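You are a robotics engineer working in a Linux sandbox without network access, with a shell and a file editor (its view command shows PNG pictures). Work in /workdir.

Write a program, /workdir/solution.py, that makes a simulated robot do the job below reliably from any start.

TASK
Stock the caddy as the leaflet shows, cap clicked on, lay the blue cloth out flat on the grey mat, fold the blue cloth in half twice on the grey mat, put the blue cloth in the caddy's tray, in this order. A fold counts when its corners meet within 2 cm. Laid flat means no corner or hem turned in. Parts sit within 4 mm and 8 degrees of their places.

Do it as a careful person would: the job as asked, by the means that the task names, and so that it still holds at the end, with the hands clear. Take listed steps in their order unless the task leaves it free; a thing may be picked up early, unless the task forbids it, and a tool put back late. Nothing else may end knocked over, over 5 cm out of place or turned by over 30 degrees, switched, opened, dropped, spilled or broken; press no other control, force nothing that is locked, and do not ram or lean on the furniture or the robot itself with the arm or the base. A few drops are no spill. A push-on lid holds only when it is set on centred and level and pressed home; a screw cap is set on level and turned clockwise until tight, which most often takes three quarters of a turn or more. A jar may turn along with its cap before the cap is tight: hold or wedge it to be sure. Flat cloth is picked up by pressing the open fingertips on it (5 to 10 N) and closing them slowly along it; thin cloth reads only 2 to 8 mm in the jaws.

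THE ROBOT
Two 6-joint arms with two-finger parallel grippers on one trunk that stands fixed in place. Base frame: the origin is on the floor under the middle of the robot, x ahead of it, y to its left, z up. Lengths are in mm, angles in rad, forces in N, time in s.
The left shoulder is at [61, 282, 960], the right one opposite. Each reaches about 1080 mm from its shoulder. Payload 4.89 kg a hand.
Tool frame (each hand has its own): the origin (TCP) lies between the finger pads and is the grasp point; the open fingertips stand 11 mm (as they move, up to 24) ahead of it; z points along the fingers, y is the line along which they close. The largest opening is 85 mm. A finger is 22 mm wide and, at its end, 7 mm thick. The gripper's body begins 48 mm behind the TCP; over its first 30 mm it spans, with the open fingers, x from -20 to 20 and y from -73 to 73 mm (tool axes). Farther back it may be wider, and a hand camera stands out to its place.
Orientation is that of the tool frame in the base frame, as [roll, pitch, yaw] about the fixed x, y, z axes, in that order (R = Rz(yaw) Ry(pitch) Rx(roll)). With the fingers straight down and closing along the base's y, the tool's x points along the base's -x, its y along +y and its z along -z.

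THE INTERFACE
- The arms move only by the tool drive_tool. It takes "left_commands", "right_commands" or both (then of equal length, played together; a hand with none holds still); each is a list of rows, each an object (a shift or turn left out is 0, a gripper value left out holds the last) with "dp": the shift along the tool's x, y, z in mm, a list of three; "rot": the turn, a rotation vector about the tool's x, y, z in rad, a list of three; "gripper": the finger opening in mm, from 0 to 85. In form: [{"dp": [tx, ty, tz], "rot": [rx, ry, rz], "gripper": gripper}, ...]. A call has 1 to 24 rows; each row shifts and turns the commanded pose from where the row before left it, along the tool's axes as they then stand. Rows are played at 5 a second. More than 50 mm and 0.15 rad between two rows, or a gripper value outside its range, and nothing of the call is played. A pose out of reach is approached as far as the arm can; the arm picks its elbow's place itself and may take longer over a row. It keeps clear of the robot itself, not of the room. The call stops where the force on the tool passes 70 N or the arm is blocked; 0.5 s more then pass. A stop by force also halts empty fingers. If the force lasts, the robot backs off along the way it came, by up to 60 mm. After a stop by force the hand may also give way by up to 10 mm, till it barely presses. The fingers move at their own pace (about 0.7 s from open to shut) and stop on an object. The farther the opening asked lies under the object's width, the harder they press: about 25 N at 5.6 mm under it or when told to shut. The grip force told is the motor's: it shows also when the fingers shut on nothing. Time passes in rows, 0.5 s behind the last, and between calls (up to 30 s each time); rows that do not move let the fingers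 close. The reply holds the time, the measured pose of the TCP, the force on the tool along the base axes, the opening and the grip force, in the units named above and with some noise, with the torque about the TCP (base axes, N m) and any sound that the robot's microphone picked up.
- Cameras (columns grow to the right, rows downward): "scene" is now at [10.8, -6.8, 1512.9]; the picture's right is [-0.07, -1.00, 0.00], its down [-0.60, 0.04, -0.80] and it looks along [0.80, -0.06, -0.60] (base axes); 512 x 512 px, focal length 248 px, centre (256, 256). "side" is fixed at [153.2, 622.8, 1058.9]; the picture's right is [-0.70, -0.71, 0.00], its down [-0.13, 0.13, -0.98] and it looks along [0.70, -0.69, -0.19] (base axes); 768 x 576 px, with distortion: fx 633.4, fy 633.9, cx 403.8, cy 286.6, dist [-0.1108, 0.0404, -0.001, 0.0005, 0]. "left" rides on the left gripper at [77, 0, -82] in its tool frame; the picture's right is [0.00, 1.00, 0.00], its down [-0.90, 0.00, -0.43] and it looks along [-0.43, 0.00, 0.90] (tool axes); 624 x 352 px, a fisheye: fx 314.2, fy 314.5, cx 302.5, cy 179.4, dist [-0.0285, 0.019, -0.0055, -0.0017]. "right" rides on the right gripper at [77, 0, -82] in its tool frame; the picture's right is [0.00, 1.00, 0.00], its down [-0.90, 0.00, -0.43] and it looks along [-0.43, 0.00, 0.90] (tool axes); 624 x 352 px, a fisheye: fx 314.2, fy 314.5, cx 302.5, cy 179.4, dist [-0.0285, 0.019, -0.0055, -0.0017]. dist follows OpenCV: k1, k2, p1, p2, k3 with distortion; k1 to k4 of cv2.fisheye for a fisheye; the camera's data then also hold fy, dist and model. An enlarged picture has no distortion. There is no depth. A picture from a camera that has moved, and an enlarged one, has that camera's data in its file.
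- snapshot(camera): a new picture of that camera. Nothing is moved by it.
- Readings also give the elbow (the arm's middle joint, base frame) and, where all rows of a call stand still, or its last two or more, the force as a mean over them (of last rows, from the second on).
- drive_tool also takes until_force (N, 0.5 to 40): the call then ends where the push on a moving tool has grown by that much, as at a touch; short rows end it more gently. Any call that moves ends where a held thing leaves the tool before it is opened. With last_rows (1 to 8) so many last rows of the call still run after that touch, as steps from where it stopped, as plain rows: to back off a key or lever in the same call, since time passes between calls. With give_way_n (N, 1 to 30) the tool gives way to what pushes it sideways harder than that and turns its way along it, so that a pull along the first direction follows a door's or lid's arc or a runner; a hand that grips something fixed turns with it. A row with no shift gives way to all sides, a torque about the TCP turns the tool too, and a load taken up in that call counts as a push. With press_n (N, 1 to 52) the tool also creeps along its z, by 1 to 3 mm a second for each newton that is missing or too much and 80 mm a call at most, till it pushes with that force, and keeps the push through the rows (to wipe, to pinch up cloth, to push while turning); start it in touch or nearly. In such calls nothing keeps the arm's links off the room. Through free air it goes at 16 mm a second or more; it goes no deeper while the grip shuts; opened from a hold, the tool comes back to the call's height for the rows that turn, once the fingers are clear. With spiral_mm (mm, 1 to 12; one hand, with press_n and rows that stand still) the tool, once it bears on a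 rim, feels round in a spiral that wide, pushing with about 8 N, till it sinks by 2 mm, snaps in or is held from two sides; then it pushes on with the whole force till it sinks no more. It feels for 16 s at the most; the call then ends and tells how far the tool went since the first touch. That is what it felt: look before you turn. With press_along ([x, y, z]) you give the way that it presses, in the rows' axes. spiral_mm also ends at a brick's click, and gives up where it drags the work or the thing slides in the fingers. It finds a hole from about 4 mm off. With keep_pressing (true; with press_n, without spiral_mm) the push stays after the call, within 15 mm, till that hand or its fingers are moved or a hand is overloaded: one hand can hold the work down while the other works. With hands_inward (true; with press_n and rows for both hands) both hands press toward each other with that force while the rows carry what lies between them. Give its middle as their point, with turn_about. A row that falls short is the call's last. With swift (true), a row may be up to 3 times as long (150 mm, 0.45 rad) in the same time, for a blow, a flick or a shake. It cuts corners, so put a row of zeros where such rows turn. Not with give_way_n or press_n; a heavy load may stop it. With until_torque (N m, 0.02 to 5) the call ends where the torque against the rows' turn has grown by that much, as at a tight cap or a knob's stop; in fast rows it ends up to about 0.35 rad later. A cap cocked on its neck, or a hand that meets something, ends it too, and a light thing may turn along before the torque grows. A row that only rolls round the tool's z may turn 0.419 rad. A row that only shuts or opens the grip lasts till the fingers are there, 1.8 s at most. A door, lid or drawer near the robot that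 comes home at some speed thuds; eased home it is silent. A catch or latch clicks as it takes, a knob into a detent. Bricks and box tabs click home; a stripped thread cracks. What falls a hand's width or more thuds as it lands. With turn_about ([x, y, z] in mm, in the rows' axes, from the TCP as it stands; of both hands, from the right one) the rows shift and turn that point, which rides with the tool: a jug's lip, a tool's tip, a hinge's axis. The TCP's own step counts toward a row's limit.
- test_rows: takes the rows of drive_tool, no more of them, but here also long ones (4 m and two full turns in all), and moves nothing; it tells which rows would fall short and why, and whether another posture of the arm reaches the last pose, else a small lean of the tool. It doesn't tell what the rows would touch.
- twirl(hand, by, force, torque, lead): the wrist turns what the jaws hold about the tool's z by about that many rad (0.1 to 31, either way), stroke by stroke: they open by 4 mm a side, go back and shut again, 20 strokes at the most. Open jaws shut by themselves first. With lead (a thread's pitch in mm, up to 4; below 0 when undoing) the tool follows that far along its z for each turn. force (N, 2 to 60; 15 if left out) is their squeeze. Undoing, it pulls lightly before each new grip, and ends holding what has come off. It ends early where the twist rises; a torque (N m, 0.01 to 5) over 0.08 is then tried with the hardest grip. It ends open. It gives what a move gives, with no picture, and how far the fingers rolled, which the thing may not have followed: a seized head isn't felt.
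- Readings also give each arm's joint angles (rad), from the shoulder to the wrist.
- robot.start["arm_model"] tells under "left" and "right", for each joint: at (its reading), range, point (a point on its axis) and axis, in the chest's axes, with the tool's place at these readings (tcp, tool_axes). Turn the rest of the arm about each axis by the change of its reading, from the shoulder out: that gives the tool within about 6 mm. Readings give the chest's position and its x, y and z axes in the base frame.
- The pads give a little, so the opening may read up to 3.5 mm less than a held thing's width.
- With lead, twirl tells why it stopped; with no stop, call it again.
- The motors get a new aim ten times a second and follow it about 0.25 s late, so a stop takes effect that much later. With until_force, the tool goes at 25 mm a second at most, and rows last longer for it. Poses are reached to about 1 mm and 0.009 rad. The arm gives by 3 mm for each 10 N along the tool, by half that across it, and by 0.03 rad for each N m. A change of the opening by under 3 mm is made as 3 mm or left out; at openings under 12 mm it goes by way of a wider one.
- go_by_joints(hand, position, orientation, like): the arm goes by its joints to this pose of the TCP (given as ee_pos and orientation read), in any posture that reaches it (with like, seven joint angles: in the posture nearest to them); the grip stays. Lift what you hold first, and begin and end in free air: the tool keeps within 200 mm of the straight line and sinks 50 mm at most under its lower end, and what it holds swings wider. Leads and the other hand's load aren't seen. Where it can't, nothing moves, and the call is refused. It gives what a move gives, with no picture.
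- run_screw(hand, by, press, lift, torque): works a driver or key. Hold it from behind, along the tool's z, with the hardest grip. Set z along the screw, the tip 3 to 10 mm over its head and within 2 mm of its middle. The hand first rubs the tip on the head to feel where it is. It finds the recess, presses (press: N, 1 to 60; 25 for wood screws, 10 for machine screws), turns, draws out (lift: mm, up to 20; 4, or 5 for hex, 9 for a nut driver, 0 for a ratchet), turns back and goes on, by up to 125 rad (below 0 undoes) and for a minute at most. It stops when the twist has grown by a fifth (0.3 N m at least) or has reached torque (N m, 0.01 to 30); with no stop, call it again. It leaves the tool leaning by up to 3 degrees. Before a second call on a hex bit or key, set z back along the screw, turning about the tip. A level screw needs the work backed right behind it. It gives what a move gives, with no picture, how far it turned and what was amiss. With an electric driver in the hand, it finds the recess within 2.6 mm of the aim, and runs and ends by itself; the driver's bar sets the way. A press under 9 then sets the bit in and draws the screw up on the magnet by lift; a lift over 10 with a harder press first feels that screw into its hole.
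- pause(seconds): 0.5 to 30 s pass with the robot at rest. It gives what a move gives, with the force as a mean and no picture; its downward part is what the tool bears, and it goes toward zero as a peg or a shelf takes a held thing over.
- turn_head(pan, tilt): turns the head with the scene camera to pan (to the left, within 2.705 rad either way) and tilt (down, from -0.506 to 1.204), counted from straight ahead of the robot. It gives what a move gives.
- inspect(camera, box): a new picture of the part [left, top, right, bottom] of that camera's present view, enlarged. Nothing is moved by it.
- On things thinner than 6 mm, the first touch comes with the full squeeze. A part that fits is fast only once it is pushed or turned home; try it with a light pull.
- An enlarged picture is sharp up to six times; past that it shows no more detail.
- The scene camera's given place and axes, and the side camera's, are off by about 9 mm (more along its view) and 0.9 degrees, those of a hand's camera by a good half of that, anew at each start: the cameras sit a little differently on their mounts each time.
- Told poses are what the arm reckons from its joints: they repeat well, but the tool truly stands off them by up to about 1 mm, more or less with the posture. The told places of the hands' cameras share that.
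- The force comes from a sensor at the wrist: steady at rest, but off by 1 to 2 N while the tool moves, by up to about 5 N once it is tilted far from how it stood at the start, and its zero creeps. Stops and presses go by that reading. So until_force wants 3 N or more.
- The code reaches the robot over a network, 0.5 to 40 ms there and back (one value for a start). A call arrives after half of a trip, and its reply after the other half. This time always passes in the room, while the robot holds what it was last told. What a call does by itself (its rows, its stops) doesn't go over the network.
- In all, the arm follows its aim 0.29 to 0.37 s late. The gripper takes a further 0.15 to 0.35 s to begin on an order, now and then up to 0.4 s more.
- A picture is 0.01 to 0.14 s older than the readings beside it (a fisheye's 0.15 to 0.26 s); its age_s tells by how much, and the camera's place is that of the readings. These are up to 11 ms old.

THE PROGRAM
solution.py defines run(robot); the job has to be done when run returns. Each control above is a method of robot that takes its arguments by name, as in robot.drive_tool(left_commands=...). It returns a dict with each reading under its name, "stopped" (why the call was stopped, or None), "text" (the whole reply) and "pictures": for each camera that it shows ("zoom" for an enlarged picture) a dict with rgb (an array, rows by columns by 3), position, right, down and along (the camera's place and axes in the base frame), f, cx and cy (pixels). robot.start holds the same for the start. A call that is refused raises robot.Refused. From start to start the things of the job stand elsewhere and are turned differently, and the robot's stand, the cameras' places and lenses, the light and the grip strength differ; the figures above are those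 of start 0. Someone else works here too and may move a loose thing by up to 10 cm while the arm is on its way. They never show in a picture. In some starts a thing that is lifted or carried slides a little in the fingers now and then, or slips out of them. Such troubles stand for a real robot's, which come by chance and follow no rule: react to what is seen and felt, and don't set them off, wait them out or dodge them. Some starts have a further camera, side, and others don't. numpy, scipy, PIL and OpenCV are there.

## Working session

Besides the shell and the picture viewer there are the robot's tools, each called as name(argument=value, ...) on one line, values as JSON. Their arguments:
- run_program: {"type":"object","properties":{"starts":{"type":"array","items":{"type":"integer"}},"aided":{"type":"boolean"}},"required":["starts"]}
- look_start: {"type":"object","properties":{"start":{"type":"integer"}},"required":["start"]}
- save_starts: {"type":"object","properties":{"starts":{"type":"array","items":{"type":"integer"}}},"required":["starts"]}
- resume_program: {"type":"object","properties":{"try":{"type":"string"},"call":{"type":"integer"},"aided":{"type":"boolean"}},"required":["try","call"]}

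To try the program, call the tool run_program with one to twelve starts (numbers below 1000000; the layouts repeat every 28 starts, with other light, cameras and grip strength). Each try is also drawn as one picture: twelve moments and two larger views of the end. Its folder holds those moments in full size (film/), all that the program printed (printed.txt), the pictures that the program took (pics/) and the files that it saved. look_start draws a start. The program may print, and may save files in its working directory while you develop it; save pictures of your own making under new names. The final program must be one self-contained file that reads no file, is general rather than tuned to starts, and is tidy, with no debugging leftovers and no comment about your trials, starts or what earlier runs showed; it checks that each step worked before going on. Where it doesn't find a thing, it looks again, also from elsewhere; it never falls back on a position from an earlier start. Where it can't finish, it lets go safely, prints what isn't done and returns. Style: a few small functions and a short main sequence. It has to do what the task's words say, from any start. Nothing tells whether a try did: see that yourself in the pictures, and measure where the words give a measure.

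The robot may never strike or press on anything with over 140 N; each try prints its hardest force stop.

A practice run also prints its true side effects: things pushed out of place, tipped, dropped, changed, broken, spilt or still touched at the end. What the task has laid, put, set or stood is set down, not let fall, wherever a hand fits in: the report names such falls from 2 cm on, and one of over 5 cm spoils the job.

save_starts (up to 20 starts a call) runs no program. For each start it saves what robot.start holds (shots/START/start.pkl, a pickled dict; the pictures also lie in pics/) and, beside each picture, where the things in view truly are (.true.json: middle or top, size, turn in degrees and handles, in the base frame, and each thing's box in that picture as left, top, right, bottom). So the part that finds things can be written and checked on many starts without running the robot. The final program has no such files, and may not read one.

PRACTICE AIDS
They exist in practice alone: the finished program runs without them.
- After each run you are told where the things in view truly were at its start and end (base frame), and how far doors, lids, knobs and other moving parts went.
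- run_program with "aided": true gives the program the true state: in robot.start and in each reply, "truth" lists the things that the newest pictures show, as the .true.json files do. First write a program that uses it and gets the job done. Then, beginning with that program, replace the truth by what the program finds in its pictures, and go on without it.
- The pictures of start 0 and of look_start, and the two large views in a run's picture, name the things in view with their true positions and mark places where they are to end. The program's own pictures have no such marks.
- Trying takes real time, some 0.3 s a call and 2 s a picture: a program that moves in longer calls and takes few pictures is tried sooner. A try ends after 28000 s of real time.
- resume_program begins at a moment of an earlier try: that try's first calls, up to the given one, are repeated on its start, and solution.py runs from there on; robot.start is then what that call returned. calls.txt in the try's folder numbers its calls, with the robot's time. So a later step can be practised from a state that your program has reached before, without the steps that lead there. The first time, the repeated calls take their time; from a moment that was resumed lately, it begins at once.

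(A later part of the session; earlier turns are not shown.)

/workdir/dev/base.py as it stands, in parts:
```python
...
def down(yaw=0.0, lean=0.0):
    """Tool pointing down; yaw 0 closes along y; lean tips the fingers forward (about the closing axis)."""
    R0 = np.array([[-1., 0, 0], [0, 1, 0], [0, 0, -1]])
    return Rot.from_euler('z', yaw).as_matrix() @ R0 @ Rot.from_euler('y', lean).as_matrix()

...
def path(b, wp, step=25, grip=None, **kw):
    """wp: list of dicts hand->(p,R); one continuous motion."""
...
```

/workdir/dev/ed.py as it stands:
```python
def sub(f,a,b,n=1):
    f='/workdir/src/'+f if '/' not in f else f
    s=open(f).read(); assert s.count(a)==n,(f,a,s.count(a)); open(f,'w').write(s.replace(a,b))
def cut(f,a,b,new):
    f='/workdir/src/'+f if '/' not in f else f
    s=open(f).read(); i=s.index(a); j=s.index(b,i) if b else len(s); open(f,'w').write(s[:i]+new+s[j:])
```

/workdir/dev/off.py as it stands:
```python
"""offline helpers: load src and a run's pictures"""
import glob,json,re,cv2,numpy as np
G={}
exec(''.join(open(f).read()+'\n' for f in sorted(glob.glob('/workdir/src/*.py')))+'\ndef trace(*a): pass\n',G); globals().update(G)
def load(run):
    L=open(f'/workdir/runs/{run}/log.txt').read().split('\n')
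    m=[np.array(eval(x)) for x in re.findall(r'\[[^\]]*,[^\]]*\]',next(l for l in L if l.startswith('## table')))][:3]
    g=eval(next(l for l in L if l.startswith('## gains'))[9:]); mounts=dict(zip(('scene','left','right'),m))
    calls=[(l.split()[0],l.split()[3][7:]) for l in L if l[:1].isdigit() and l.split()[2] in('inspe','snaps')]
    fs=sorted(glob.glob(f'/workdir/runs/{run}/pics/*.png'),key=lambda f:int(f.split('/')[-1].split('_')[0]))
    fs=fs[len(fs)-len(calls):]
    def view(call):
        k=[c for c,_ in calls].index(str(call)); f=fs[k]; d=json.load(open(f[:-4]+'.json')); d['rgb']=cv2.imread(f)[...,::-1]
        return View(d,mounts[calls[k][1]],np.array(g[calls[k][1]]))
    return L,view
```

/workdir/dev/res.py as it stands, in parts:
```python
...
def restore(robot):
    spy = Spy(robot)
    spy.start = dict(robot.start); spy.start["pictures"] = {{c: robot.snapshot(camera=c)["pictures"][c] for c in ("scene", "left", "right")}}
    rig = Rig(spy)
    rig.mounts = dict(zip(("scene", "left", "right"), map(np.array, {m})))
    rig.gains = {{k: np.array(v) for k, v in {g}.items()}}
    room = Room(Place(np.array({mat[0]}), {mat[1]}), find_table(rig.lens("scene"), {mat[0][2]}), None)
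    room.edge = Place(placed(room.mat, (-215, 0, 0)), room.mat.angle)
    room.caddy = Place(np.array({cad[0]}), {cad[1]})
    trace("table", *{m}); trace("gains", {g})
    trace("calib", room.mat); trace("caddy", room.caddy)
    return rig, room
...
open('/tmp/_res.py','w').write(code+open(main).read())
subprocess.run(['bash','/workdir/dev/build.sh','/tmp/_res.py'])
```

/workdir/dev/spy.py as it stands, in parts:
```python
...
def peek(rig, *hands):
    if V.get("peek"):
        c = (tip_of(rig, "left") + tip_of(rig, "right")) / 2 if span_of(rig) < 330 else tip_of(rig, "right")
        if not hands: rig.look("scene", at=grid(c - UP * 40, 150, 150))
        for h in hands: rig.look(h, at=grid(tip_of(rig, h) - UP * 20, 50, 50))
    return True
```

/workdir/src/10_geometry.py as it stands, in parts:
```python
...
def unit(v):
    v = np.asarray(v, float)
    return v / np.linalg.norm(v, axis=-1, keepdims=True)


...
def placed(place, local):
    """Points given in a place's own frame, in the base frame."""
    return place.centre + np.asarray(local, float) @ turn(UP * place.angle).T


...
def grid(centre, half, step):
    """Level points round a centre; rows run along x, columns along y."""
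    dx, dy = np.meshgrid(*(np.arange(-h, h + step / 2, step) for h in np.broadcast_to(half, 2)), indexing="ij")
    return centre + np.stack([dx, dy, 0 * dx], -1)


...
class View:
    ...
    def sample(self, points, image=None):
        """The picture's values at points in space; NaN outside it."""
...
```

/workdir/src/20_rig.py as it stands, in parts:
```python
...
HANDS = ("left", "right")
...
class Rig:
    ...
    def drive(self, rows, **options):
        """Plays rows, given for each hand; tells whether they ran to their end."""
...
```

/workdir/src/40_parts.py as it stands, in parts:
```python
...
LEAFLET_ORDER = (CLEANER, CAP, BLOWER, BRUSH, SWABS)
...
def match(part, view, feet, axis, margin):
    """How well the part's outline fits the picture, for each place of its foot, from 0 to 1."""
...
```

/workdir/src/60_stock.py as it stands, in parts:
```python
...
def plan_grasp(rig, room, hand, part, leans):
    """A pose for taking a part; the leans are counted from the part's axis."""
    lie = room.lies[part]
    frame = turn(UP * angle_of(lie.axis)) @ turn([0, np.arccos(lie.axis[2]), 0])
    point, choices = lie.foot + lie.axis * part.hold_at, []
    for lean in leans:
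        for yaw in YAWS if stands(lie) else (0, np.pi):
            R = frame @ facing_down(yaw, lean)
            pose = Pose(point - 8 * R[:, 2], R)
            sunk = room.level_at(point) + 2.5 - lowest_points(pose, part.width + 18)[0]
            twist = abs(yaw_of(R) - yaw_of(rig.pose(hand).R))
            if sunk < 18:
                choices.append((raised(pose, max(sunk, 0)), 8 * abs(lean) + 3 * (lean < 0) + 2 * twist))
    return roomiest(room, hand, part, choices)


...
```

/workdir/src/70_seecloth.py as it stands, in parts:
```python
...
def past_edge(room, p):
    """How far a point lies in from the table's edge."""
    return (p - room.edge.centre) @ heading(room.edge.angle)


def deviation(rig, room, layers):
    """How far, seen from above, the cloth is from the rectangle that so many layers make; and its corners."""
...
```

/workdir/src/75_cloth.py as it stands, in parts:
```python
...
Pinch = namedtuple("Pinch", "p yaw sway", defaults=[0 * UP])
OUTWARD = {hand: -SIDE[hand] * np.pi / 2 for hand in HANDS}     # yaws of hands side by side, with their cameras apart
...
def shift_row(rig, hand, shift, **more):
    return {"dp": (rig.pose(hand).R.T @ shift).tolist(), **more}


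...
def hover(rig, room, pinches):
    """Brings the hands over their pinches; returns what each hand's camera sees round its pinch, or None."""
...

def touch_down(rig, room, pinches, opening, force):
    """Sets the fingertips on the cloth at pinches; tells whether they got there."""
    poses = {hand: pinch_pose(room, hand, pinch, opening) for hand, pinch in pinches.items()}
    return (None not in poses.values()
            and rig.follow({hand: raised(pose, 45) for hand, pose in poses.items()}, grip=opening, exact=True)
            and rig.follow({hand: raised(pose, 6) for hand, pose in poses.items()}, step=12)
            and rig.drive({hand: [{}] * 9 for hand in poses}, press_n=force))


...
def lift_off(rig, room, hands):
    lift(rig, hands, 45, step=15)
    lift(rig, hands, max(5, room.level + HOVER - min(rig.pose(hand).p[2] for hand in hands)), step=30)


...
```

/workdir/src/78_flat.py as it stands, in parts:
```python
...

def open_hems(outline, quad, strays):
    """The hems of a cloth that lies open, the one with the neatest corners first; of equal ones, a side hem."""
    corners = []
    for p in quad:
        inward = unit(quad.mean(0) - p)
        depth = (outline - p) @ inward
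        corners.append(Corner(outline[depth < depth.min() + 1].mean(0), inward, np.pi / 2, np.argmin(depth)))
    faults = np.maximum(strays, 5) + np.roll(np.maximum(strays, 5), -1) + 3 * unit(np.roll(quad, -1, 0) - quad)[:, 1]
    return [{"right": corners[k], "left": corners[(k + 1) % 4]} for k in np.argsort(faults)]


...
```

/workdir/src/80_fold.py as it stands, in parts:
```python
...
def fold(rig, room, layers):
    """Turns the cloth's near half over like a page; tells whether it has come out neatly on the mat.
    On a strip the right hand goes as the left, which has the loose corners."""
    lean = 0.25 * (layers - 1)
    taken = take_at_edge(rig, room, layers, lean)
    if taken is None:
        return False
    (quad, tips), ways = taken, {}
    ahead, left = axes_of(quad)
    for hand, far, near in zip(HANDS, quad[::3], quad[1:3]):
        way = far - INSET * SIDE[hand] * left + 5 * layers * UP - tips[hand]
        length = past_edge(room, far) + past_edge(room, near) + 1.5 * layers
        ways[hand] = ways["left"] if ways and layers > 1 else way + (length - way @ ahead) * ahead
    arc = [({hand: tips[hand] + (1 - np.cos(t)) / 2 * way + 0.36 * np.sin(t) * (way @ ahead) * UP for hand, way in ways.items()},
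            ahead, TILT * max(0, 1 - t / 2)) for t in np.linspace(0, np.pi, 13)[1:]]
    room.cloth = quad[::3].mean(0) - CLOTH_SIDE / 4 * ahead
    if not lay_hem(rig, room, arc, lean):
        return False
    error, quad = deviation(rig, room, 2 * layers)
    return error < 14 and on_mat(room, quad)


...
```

View /tmp/a.png

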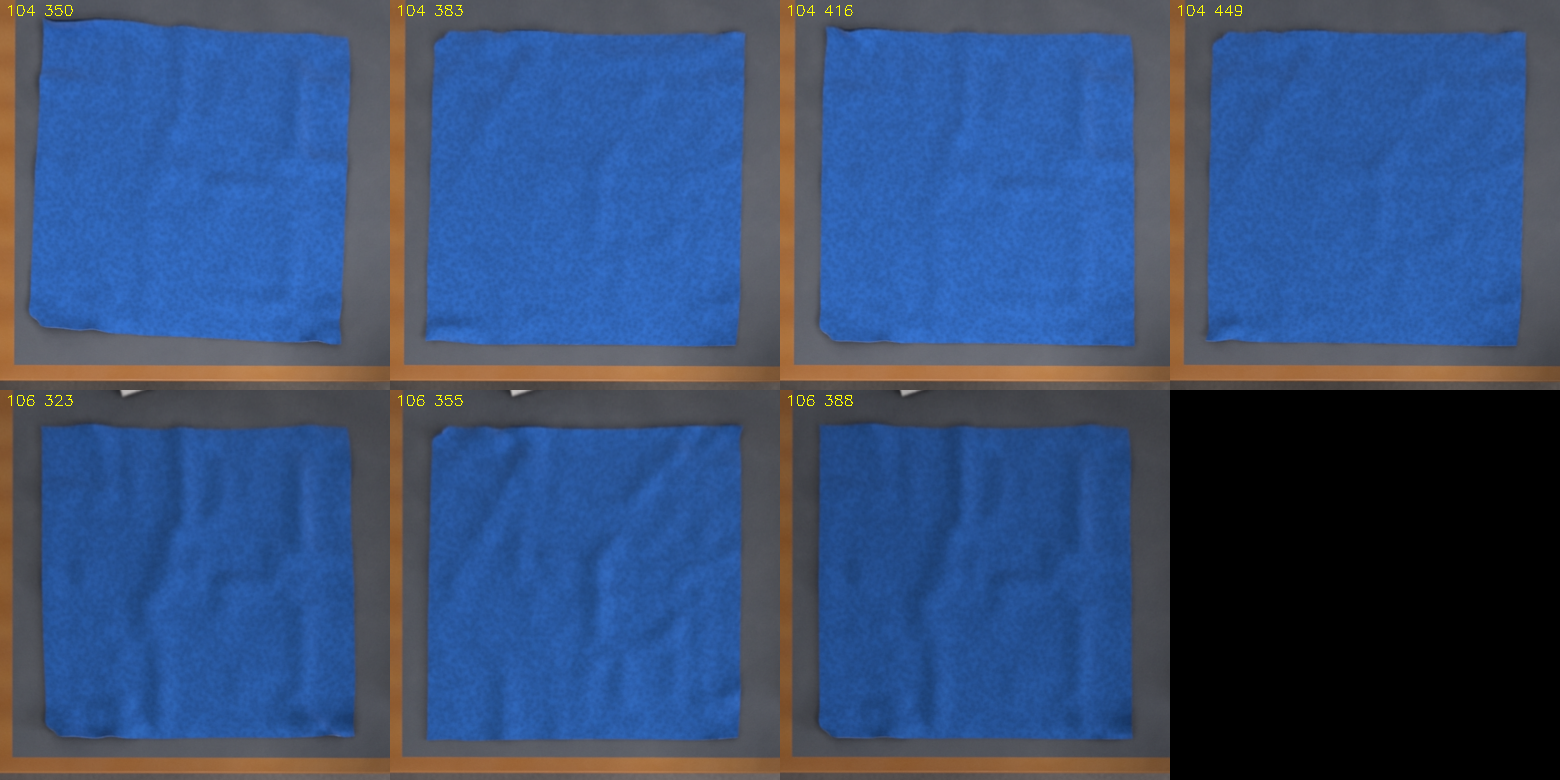

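```bash
cd /workdir; cat > /tmp/t.py <<'EOF'
import sys; sys.path.insert(0,'/workdir/dev')
from off import *
ims=[]
for s in (104,106,105,108,103,107):
    L,view=load(f'075_start{s}'); T=None; ev=[]
    for l in L:
        if l.startswith('      T blue'): T=eval(l[l.index('[['):])
        elif l[:1].isdigit(): n=int(l.split()[0])
        elif re.match('## (gaps 1|pinch overhang)',l): ev.append((n,T))
    for c,T in ev[:3]:
        v=view(c); C=np.array(T[1]); print(s,c,(C-[0,0,740]).astype(int).tolist(),T[3])
        centre=np.array([789.,-24,742]) if len(ims)%3==2 else np.array([770.,-10,742])
        im=np.nan_to_num(v.sample(grid(centre,200,1.5)))[::-1,::-1].clip(0,255).astype(np.uint8)[...,::-1].copy()
        for k,p in enumerate(C): cv2.putText(im,str(k),(int(133-(p[1]-centre[1])/1.5)-4,int(133-(p[0]-centre[0])/1.5)+4),0,0.4,(0,255,255),1)
        cv2.putText(im,f'{s} {c}',(100,15),0,0.5,(0,255,255),1); ims.append(im)
cv2.imwrite('/tmp/a.png',np.vstack([np.hstack(ims[i:i+6]) for i in (0,6,12)]))
EOF
python3 /tmp/t.py
```

```text
104 320 [[587, 134, -7], [644, -147, 11], [916, -109, 1], [839, 119, 1]] 754.0
104 334 [[592, 112, -18], [588, -174, -4], [876, -183, 1], [832, 65, 1]] 751.0
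104 350 [[951, 120, 9], [937, -167, 1], [646, -160, 8], [667, 124, 1]] 753.0
106 293 [[587, 143, -9], [634, -137, 11], [910, -107, 10], [836, 125, 1]] 755.0
106 307 [[593, 117, -6], [589, -172, 0], [873, -185, 10], [838, 57, 1]] 758.0
106 323 [[940, 122, 1], [938, -169, 1], [646, -176, 1], [649, 107, 1]] 751.0
105 291 [[589, 136, -3], [647, -146, 11], [920, -108, 1], [839, 119, 1]] 752.0
105 305 [[591, 112, -17], [589, -175, -1], [879, -181, 1], [830, 62, 1]] 750.0
105 319 [[595, 115, -4], [593, -174, 4], [877, -186, 1], [836, 55, 1]] 750.0
108 282 [[598, 157, 0], [629, -127, 11], [912, -111, 9], [848, 127, 1]] 754.0
108 296 [[591, 112, -21], [588, -174, -4], [879, -175, 9], [871, 113, 1]] 749.0
108 310 [[592, 115, -6], [592, -174, 3], [879, -181, 9], [882, 103, 1]] 749.0
103 298 [[595, 149, -1], [641, -133, 11], [915, -107, 1], [830, 98, 1]] 752.0
103 312 [[590, 113, -19], [590, -172, 0], [876, -176, 1], [810, 44, 1]] 750.0
103 326 [[595, 117, -4], [593, -174, 4], [874, -184, 1], [816, 35, 1]] 751.0
107 296 [[585, 135, -11], [640, -145, 11], [913, -111, 2], [828, 101, 1]] 753.0
107 310 [[594, 114, -5], [587, -174, -6], [873, -194, 2], [828, 39, 1]] 751.0
107 326 [[945, 120, 1], [936, -169, 1], [645, -173, 10], [649, 119, 1]] 750.0
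```

View /tmp/a.png

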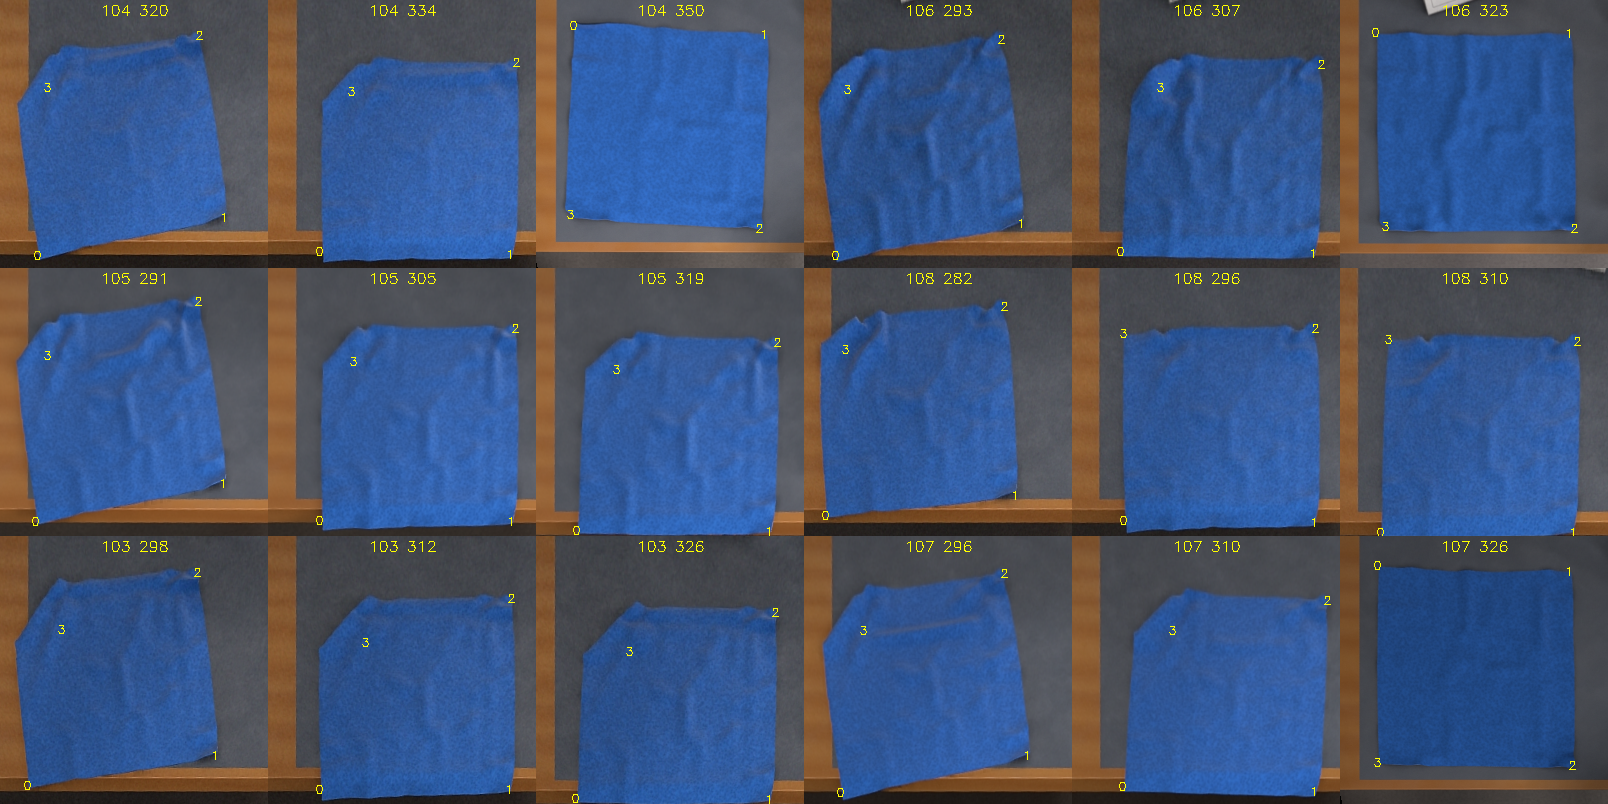

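```bash
cd /workdir; cat > /tmp/e.py <<'EOF'
import sys; sys.path.insert(0,'/workdir/dev')
from ed import *
sub('60_stock.py','np.arccos(lie.axis[2])','np.arccos(min(1, lie.axis[2]))')
sub('80_fold.py','''    for hand, far, near in zip(HANDS, quad[::3], quad[1:3]):''','''    for hand, far in zip(HANDS, quad[::3]):''')
sub('80_fold.py','past_edge(room, near) + 1.5 * layers','past_edge(room, quad[1:3]).mean() + (5 if layers == 1 else 2)')
sub('75_cloth.py','def touch_down(rig, room, pinches, opening, force):','def touch_down(rig, room, pinches, opening, force, **options):')
sub('75_cloth.py','for hand in poses}, press_n=force))','for hand in poses}, press_n=force, **options))')
sub('78_flat.py','''def open_hems(''','''def wipe_corner(rig, room, quad, k):
    """Wipes a dog-eared corner outward with one hand, while the other holds that hem down."""
    hand, other = HANDS if k < 2 else HANDS[::-1]
    along, across = unit(quad[k] - quad[3 - k]), unit(quad[k ^ 1] - quad[k])
    pinches = {hand: Pinch(quad[k] - 32 * along + 11 * across, OUTWARD[hand]),
               other: Pinch(quad[k] - 220 * along + 25 * across, OUTWARD[other])}
    if (hover(rig, room, pinches) and touch_down(rig, room, {other: pinches[other]}, 0, 12, keep_pressing=True)
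            and touch_down(rig, room, {hand: pinches[hand]}, 0, V["press"])):
        peek(rig, hand)
        rig.drive({hand: [shift_row(rig, hand, 3 * along - 0.6 * across)] * 12}, press_n=V["press"])
        rig.drive({hand: [{}] * 5}, press_n=8)
        peek(rig, hand)
    lift_off(rig, room, HANDS)


def open_hems(''')
EOF
python3 /tmp/e.py; sed -i 's/^    trace("calib", room.mat); trace("caddy", room.caddy)/    trace("calib", room.mat); trace("caddy", room.caddy, 1.0)/' dev/res.py; cat > /tmp/c1.py <<'EOF'
V = {"press": 3, "peek": 1}
def run(robot):
    rig, room = restore(robot)
    room.seated = list(LEAFLET_ORDER); room.cloth = placed(room.mat, (-36, 26, 0))
    error, quad = deviation(rig, room, 1)
    wipe_corner(rig, room, quad, 0)
    deviation(rig, room, 1)
EOF
python3 dev/res.py 075_start104 /tmp/c1.py
```

```text
1853 solution.py
```

resume_program(try="075_start104", call=383, aided=true)

```text
start 104: the program ran to its end; ended at 797 s after 28 calls; force stops 0; side effects: none; picture: runs/076_start104/film.png
truly, at the start (base frame, mm): screen cleaner middle [811.0, 163.0, 786.0], turned -76.0 degrees; dust blower middle [876.0, 276.0, 796.0], turned -93.0 degrees; lens brush middle [917.0, 212.0, 787.0], turned -68.0 degrees; swab tube middle [969.0, 244.0, 781.0], turned -89.0 degrees; sprayer cap middle [874.0, 203.0, 753.0], turned -75.0 degrees; blue cloth middle [756.0, 256.0, 757.0], its own corners [[801.0, 354.0, 741.0], [755.0, 279.0, 741.0], [644.0, 172.0, 741.0], [820.0, 243.0, 741.0]], 21% lying open; grey mat top [825.0, -50.0, 740.0], turned -90.0 degrees; caddy's tray top [775.0, -372.0, 744.0], turned -90.0 degrees; screen care caddy middle [800.0, -372.0, 753.0], turned -90.0 degrees
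truly, at the end (base frame, mm): screen cleaner middle [908.0, -291.0, 790.0], turned -77.0 degrees; dust blower middle [909.0, -354.0, 800.0], turned -75.0 degrees; lens brush middle [909.0, -409.0, 791.0], turned -68.0 degrees; swab tube middle [908.0, -458.0, 785.0], turned -77.0 degrees; sprayer cap middle [908.0, -291.0, 829.0], turned -75.0 degrees; blue cloth middle [802.0, -11.0, 741.0], its own corners [[655.0, 134.0, 749.0], [657.0, -156.0, 743.0], [954.0, -154.0, 741.0], [939.0, 129.0, 748.0]], 99% lying open; grey mat top [825.0, -50.0, 740.0], turned -90.0 degrees; caddy's tray top [775.0, -372.0, 744.0], turned -90.0 degrees
```

```bash
cd /workdir; ls; ls runs | tail -20; wc -l src/*; cat src/78_flat.py
```

```text
dev
pics
runs
shots
solution.py
src
start0
view
071_start19
071_start21
071_start5
071_start8
072_start5
073_start5
074_start5
075_start100
075_start101
075_start102
075_start103
075_start104
075_start105
075_start106
075_start107
075_start108
075_start109
075_start110
075_start111
076_start104
   10 src/00_head.py
  109 src/10_geometry.py
  148 src/20_rig.py
  113 src/30_calib.py
  183 src/40_parts.py
   59 src/45_caddy.py
  182 src/50_room.py
  306 src/60_stock.py
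  129 src/70_seecloth.py
  146 src/75_cloth.py
  105 src/77_edge.py
  184 src/78_flat.py
   44 src/80_fold.py
   40 src/90_main.py
 1758 total
# ---------------------------------------------------------------- laying the cloth flat

def shift_of(view, corner):
    """How far a corner of the cloth lies from where it was seen, by a close view; None if it is no longer there."""
    outline = cloth_outline(view, corner.p, 60)
    if outline is None:
        return None
    near = outline[np.linalg.norm(outline - corner.p, axis=1) < 25]
    depth = (near - corner.p) @ corner.inward
    trace("corner", corner.p[:2], len(near) and near[np.argmin(depth)] - corner.p)
    if not len(near) or depth.min() < -20:
        return None
    return near[depth < depth.min() + 1].mean(0) - corner.p


def pinch_corners(rig, room, corners, pinches):
    """Pinches the cloth with both hands, if a close look shows that the corners next to them have not moved."""
    views = hover(rig, room, pinches)
    shifts = {hand: views and shift_of(views[hand], corner) for hand, corner in corners.items()}
    if any(shift is None for shift in shifts.values()):
        return False
    return pinch_up(rig, room, {hand: pinch._replace(p=pinch.p + np.clip(shifts.get(hand, 0), -4, 4)) for hand, pinch in pinches.items()})


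def hem_grips(outline, reach=130):
    """The outline's tips, the likeliest true corner first, each with two points just inside the edge that runs
    from it: one next to it and one further on."""
    hull, middle = cv2.convexHull(outline[:, :2].astype(np.float32)), outline.mean(0)
    grips = []
    for tip in corners_of(outline, 2.6):
        for way in (1, -1):
            ring = np.roll(outline, -tip.index, 0)[::way]
            far = np.argmax(np.linalg.norm(ring - tip.p, axis=1) > reach)
            if 8 < far < len(ring) - 9:
                points = [ring[k] + 12 * np.cross(UP, way * unit(ring[k + 8] - ring[k - 8])) for k in (11, far)]
                fault = 40 * tip.angle - np.linalg.norm(tip.p - middle) + np.mean([within(hull, p) for p in ring[:far + 8]])
                grips.append((fault, tip, *points, way))
    return [grip[1:] for grip in sorted(grips, key=lambda grip: grip[0])]


def stretch(rig, most):
    """Draws the hands apart till the cloth is taut between them."""
    way = unit(tip_of(rig, "left") - tip_of(rig, "right")) * (most - span_of(rig)) / 2
    rig.follow({hand: Pose(rig.pose(hand).p + SIDE[hand] * way, rig.pose(hand).R) for hand in HANDS}, step=1.8, until_force=3)
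    trace("stretch", span_of(rig), most)
    rig.drive({hand: [shift_row(rig, hand, -1.5 * SIDE[hand] * unit(way))] for hand in HANDS})


def draw_out(rig, pinches, swing, stops, sway):
    """Lifts the pinched cloth, turns it by an angle, stretches it and lays it down along stops, the hands
    keeping a part of their sway; tells whether they still hold it."""
    if not lift(rig, HANDS, 170):
        return False
    start, end = at_height(tip_of(rig, "left") + tip_of(rig, "right"), 2 * stops[0][2]) / 2, stops[0]
    way = [turned(rig, pinches, start + t * (end - start) + 25 * UP, t * swing, 1 + t * (sway - 1)) for t in (0.25, 0.5, 0.75, 1)]
    if not sweep(rig, *way):
        return False
    stretch(rig, CLOTH_SIDE - 28)
    return sweep(rig, *(turned(rig, way[-1], p) for p in stops))


def bring_back(rig, room, outline):
    """Picks the cloth up with whichever hand gets at it, and lets it down on the mat."""
    middle = outline.mean(0)
    for p in [middle, *(middle + 0.7 * (outline[::20] - middle))]:
        for hand in HANDS if p[1] > 0 else HANDS[::-1]:
            pinches = {hand: Pinch(p, 0.0)}
            if within(outline[:, :2].astype(np.float32), p) > 12 and pinch_pose(room, hand, pinches[hand]):
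                if hover(rig, room, pinches) and pinch_up(rig, room, pinches):
                    lift(rig, [hand], CLOTH_SIDE)
                return give_up(rig, room, [hand])


def open_out(rig, room, outline):
    """Lifts the cloth by a corner and by one of its hems, so that the other hem hangs free, and lays it down with
    that hem to one side. Returns where the corner was laid, or None."""
    for tip, corner, edge, way in hem_grips(outline):
        left, right = sorted((corner, edge), key=lambda p: -p[1])
        hand, angle = "left" if corner is left else "right", angle_of(left - right) - np.pi / 2
        yaws = {h: np.clip(OUTWARD[h] + angle, -2.6, 2.6) for h in HANDS}
        pinches = {h: Pinch(p, yaws[h], 0.4 * heading(yaws[h])) for h, p in zip(HANDS, (left, right))}
        if all(pinch_pose(room, *item) for item in pinches.items()) and \
                all(np.linalg.norm(tip.p - p) > 45 for p in room.tried):
            break
    else:
        room.tried = []
        return bring_back(rig, room, outline)
    room.tried.append(tip.p)
    if pinch_corners(rig, room, {hand: tip}, pinches):
        final, away = room.mat.angle - SIDE[hand] * 0.12, way * SIDE[hand] < 0
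        travel = heading(final) * (1 if away else -1)
        room.cloth = placed(room.mat, (-45, 38, 0))
        stops = laying_way(room, room.cloth + 115 * travel, travel, CLOTH_SIDE - 20, None if away else 50)
        if draw_out(rig, pinches, final - angle, stops, 1):
            room.tried, laid = [], at_height(tip_of(rig, hand), room.level)
            release(rig, room, HANDS, 26 * travel)
            return laid + 26 * travel + turn(UP * (final - angle)) @ (tip.p - corner)
    return give_up(rig, room, HANDS)


def corner_pinches(hem):
    """Pinches next to a hem's corners, their ridges along it; where one hand stands behind the other, both lean ahead."""
    along = unit(hem["left"].p - hem["right"].p)
    yaws = {hand: OUTWARD[hand] + wrap(angle_of(along) - np.pi / 2) for hand in HANDS}
    return {hand: Pinch(corner.p - 18 * SIDE[hand] * along + 24 * np.cross(UP, along),
                        yaws[hand] if abs(yaws[hand]) < 2.3 else wrap(yaws[hand] + np.pi), 0.5 * along[0] * along)
            for hand, corner in hem.items()}


def spread(rig, room, hem):
    """Lifts the cloth by the corners of a hem and draws it over the table's edge onto the mat, that hem leading."""
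    pinches = corner_pinches(hem)
    if pinch_corners(rig, room, hem, pinches):
        travel, swing = heading(room.mat.angle), wrap(room.mat.angle + np.pi / 2 - angle_of(hem["left"].p - hem["right"].p))
        room.cloth = placed(room.mat, (-36, 26, 0))
        if draw_out(rig, pinches, swing, laying_way(room, room.cloth + travel * (CLOTH_SIDE / 2 - 48), travel, CLOTH_SIDE - 40), 0):
            return release(rig, room, HANDS, 38 * travel)
    give_up(rig, room, HANDS)


def lay_over(rig, room):
    """Takes the open cloth by its near hem and draws it over the table's edge onto the mat, the other side up."""
    taken = take_at_edge(rig, room, 1)
    if taken is None:
        return False
    tips, ahead, room.cloth = taken[1], heading(room.edge.angle), placed(room.mat, (-36, 26, 0))
    middle = (tips["left"] + tips["right"]) / 2
    way = laying_way(room, room.cloth + (CLOTH_SIDE / 2 - 22) * ahead, ahead, CLOTH_SIDE - 20, landing=[(0, 5)])
    way = [({hand: p + tip - middle for hand, tip in tips.items()}, ahead, 0.12) for p in way]
    return lay_hem(rig, room, peeled(tips, ahead, CLOTH_SIDE) + way)


def wipe_corner(rig, room, quad, k):
    """Wipes a dog-eared corner outward with one hand, while the other holds that hem down."""
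    hand, other = HANDS if k < 2 else HANDS[::-1]
    along, across = unit(quad[k] - quad[3 - k]), unit(quad[k ^ 1] - quad[k])
    pinches = {hand: Pinch(quad[k] - 32 * along + 11 * across, OUTWARD[hand]),
               other: Pinch(quad[k] - 220 * along + 25 * across, OUTWARD[other])}
    if (hover(rig, room, pinches) and touch_down(rig, room, {other: pinches[other]}, 0, 12, keep_pressing=True)
            and touch_down(rig, room, {hand: pinches[hand]}, 0, V["press"])):
        peek(rig, hand)
        rig.drive({hand: [shift_row(rig, hand, 3 * along - 0.6 * across)] * 12}, press_n=V["press"])
        rig.drive({hand: [{}] * 5}, press_n=8)
        peek(rig, hand)
    lift_off(rig, room, HANDS)


def open_hems(outline, quad, strays):
    """The hems of a cloth that lies open, the one with the neatest corners first; of equal ones, a side hem."""
    corners = []
    for p in quad:
        inward = unit(quad.mean(0) - p)
        depth = (outline - p) @ inward
        corners.append(Corner(outline[depth < depth.min() + 1].mean(0), inward, np.pi / 2, np.argmin(depth)))
    faults = np.maximum(strays, 5) + np.roll(np.maximum(strays, 5), -1) + 3 * unit(np.roll(quad, -1, 0) - quad)[:, 1]
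    return [{"right": corners[k], "left": corners[(k + 1) % 4]} for k in np.argsort(faults)]


def within_reach(room, hem):
    return (unit(hem["left"].p - hem["right"].p)[1] > -0.35
            and all(pinch_pose(room, *item) for item in corner_pinches(hem).items()))


def lay_flat(rig, room):
    """Works on the cloth till it lies open and square on the mat, with no corner or hem turned in.
    Where a move has changed nothing, another is tried."""
    laid, last, stuck, allowed = None, 0, 0, 7
    for _ in range(18):
        outline = see_cloth(rig, room)
        quad, strays = quad_of(outline, room.edge.angle)
        trace("state", area_of(outline) / CLOTH_SIDE ** 2, sides_of(quad), strays)
        is_open = area_of(outline) > 0.8 * CLOTH_SIDE ** 2
        stuck, last = (stuck + 1) * int(abs(quad - last).max() < 6), quad
        if is_open and not stuck and sides_of(quad)[1] > 0.93 * CLOTH_SIDE and strays[1:3].max() < 16:
            if lay_over(rig, room):
                error, quad = deviation(rig, room, 1)
                if error < allowed and on_mat(room, quad):
                    return
                last, allowed = 0, allowed + 1
            continue
        hems = open_hems(outline, quad, strays) if is_open else free_hems(outline, laid)
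        hems = [hem for hem in hems if within_reach(room, hem)][max(stuck - 1, 0):]
        laid = spread(rig, room, hems[0]) if hems else open_out(rig, room, outline)
    raise Trouble("the cloth doesn't lie flat")
```

```bash
cd /workdir; cat src/90_main.py; cat runs/076_start104/printed.txt | tail -30; ls runs/076_start104 runs/076_start104/pics | tail -40
```

```text
# ---------------------------------------------------------------- the job

def stow_cloth(rig, room):
    """Lays the cloth flat, folds it twice and puts it in the tray; begins anew where a step comes out badly."""
    for _ in range(4):
        lay_flat(rig, room)
        if fold(rig, room, 1) and fold(rig, room, 2) and put_in_tray(rig, room):
            return
    raise Trouble("the cloth doesn't stay neatly folded")


def check_caddy(rig, room):
    """Looks once more at each part in its place."""
    for part in LEAFLET_ORDER:
        if not is_home(room, part, over_socket(rig, room, part)):
            raise Trouble("the " + part.name + " is not seen in its place")


def withdraw(rig):
    """Sets down whatever the hands still hold, and takes them clear."""
    for hand in HANDS:
        if rig.squeeze(hand) > 5 and rig.width(hand) > 1:
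            rig.move(hand, raised(rig.pose(hand), -350), step=5, until_force=5)
            rig.grip([hand], min(85, rig.width(hand) + 20))
    rest(rig, *HANDS)


def run(robot):
    rig = Rig(Spy(robot))
    steps = [("stocking the caddy", stock_caddy),
             ("laying out, folding and stowing the cloth", stow_cloth),
             ("the last check of the parts", check_caddy)]
    try:
        room = get_bearings(rig)
        while steps:
            steps[0][1](rig, room)
            steps.pop(0)
    except (Trouble, robot.Refused) as trouble:
        print(f"Stopped: {trouble}. Not done:", "; ".join(name for name, _ in steps))
    withdraw(rig)
runs/076_start104:
calls.txt
film
film.png
log.txt
pics
printed.txt
solution.py

runs/076_start104/pics:
434_zoom.json
434_zoom.png
435_scene.json
435_scene.png
436_left.json
436_left.png
437_right.json
437_right.png
440_zoom.json
440_zoom.png
443_zoom.json
443_zoom.png
444_zoom.json
444_zoom.png
453_zoom.json
453_zoom.png
456_zoom.json
456_zoom.png
462_zoom.json
462_zoom.png
```

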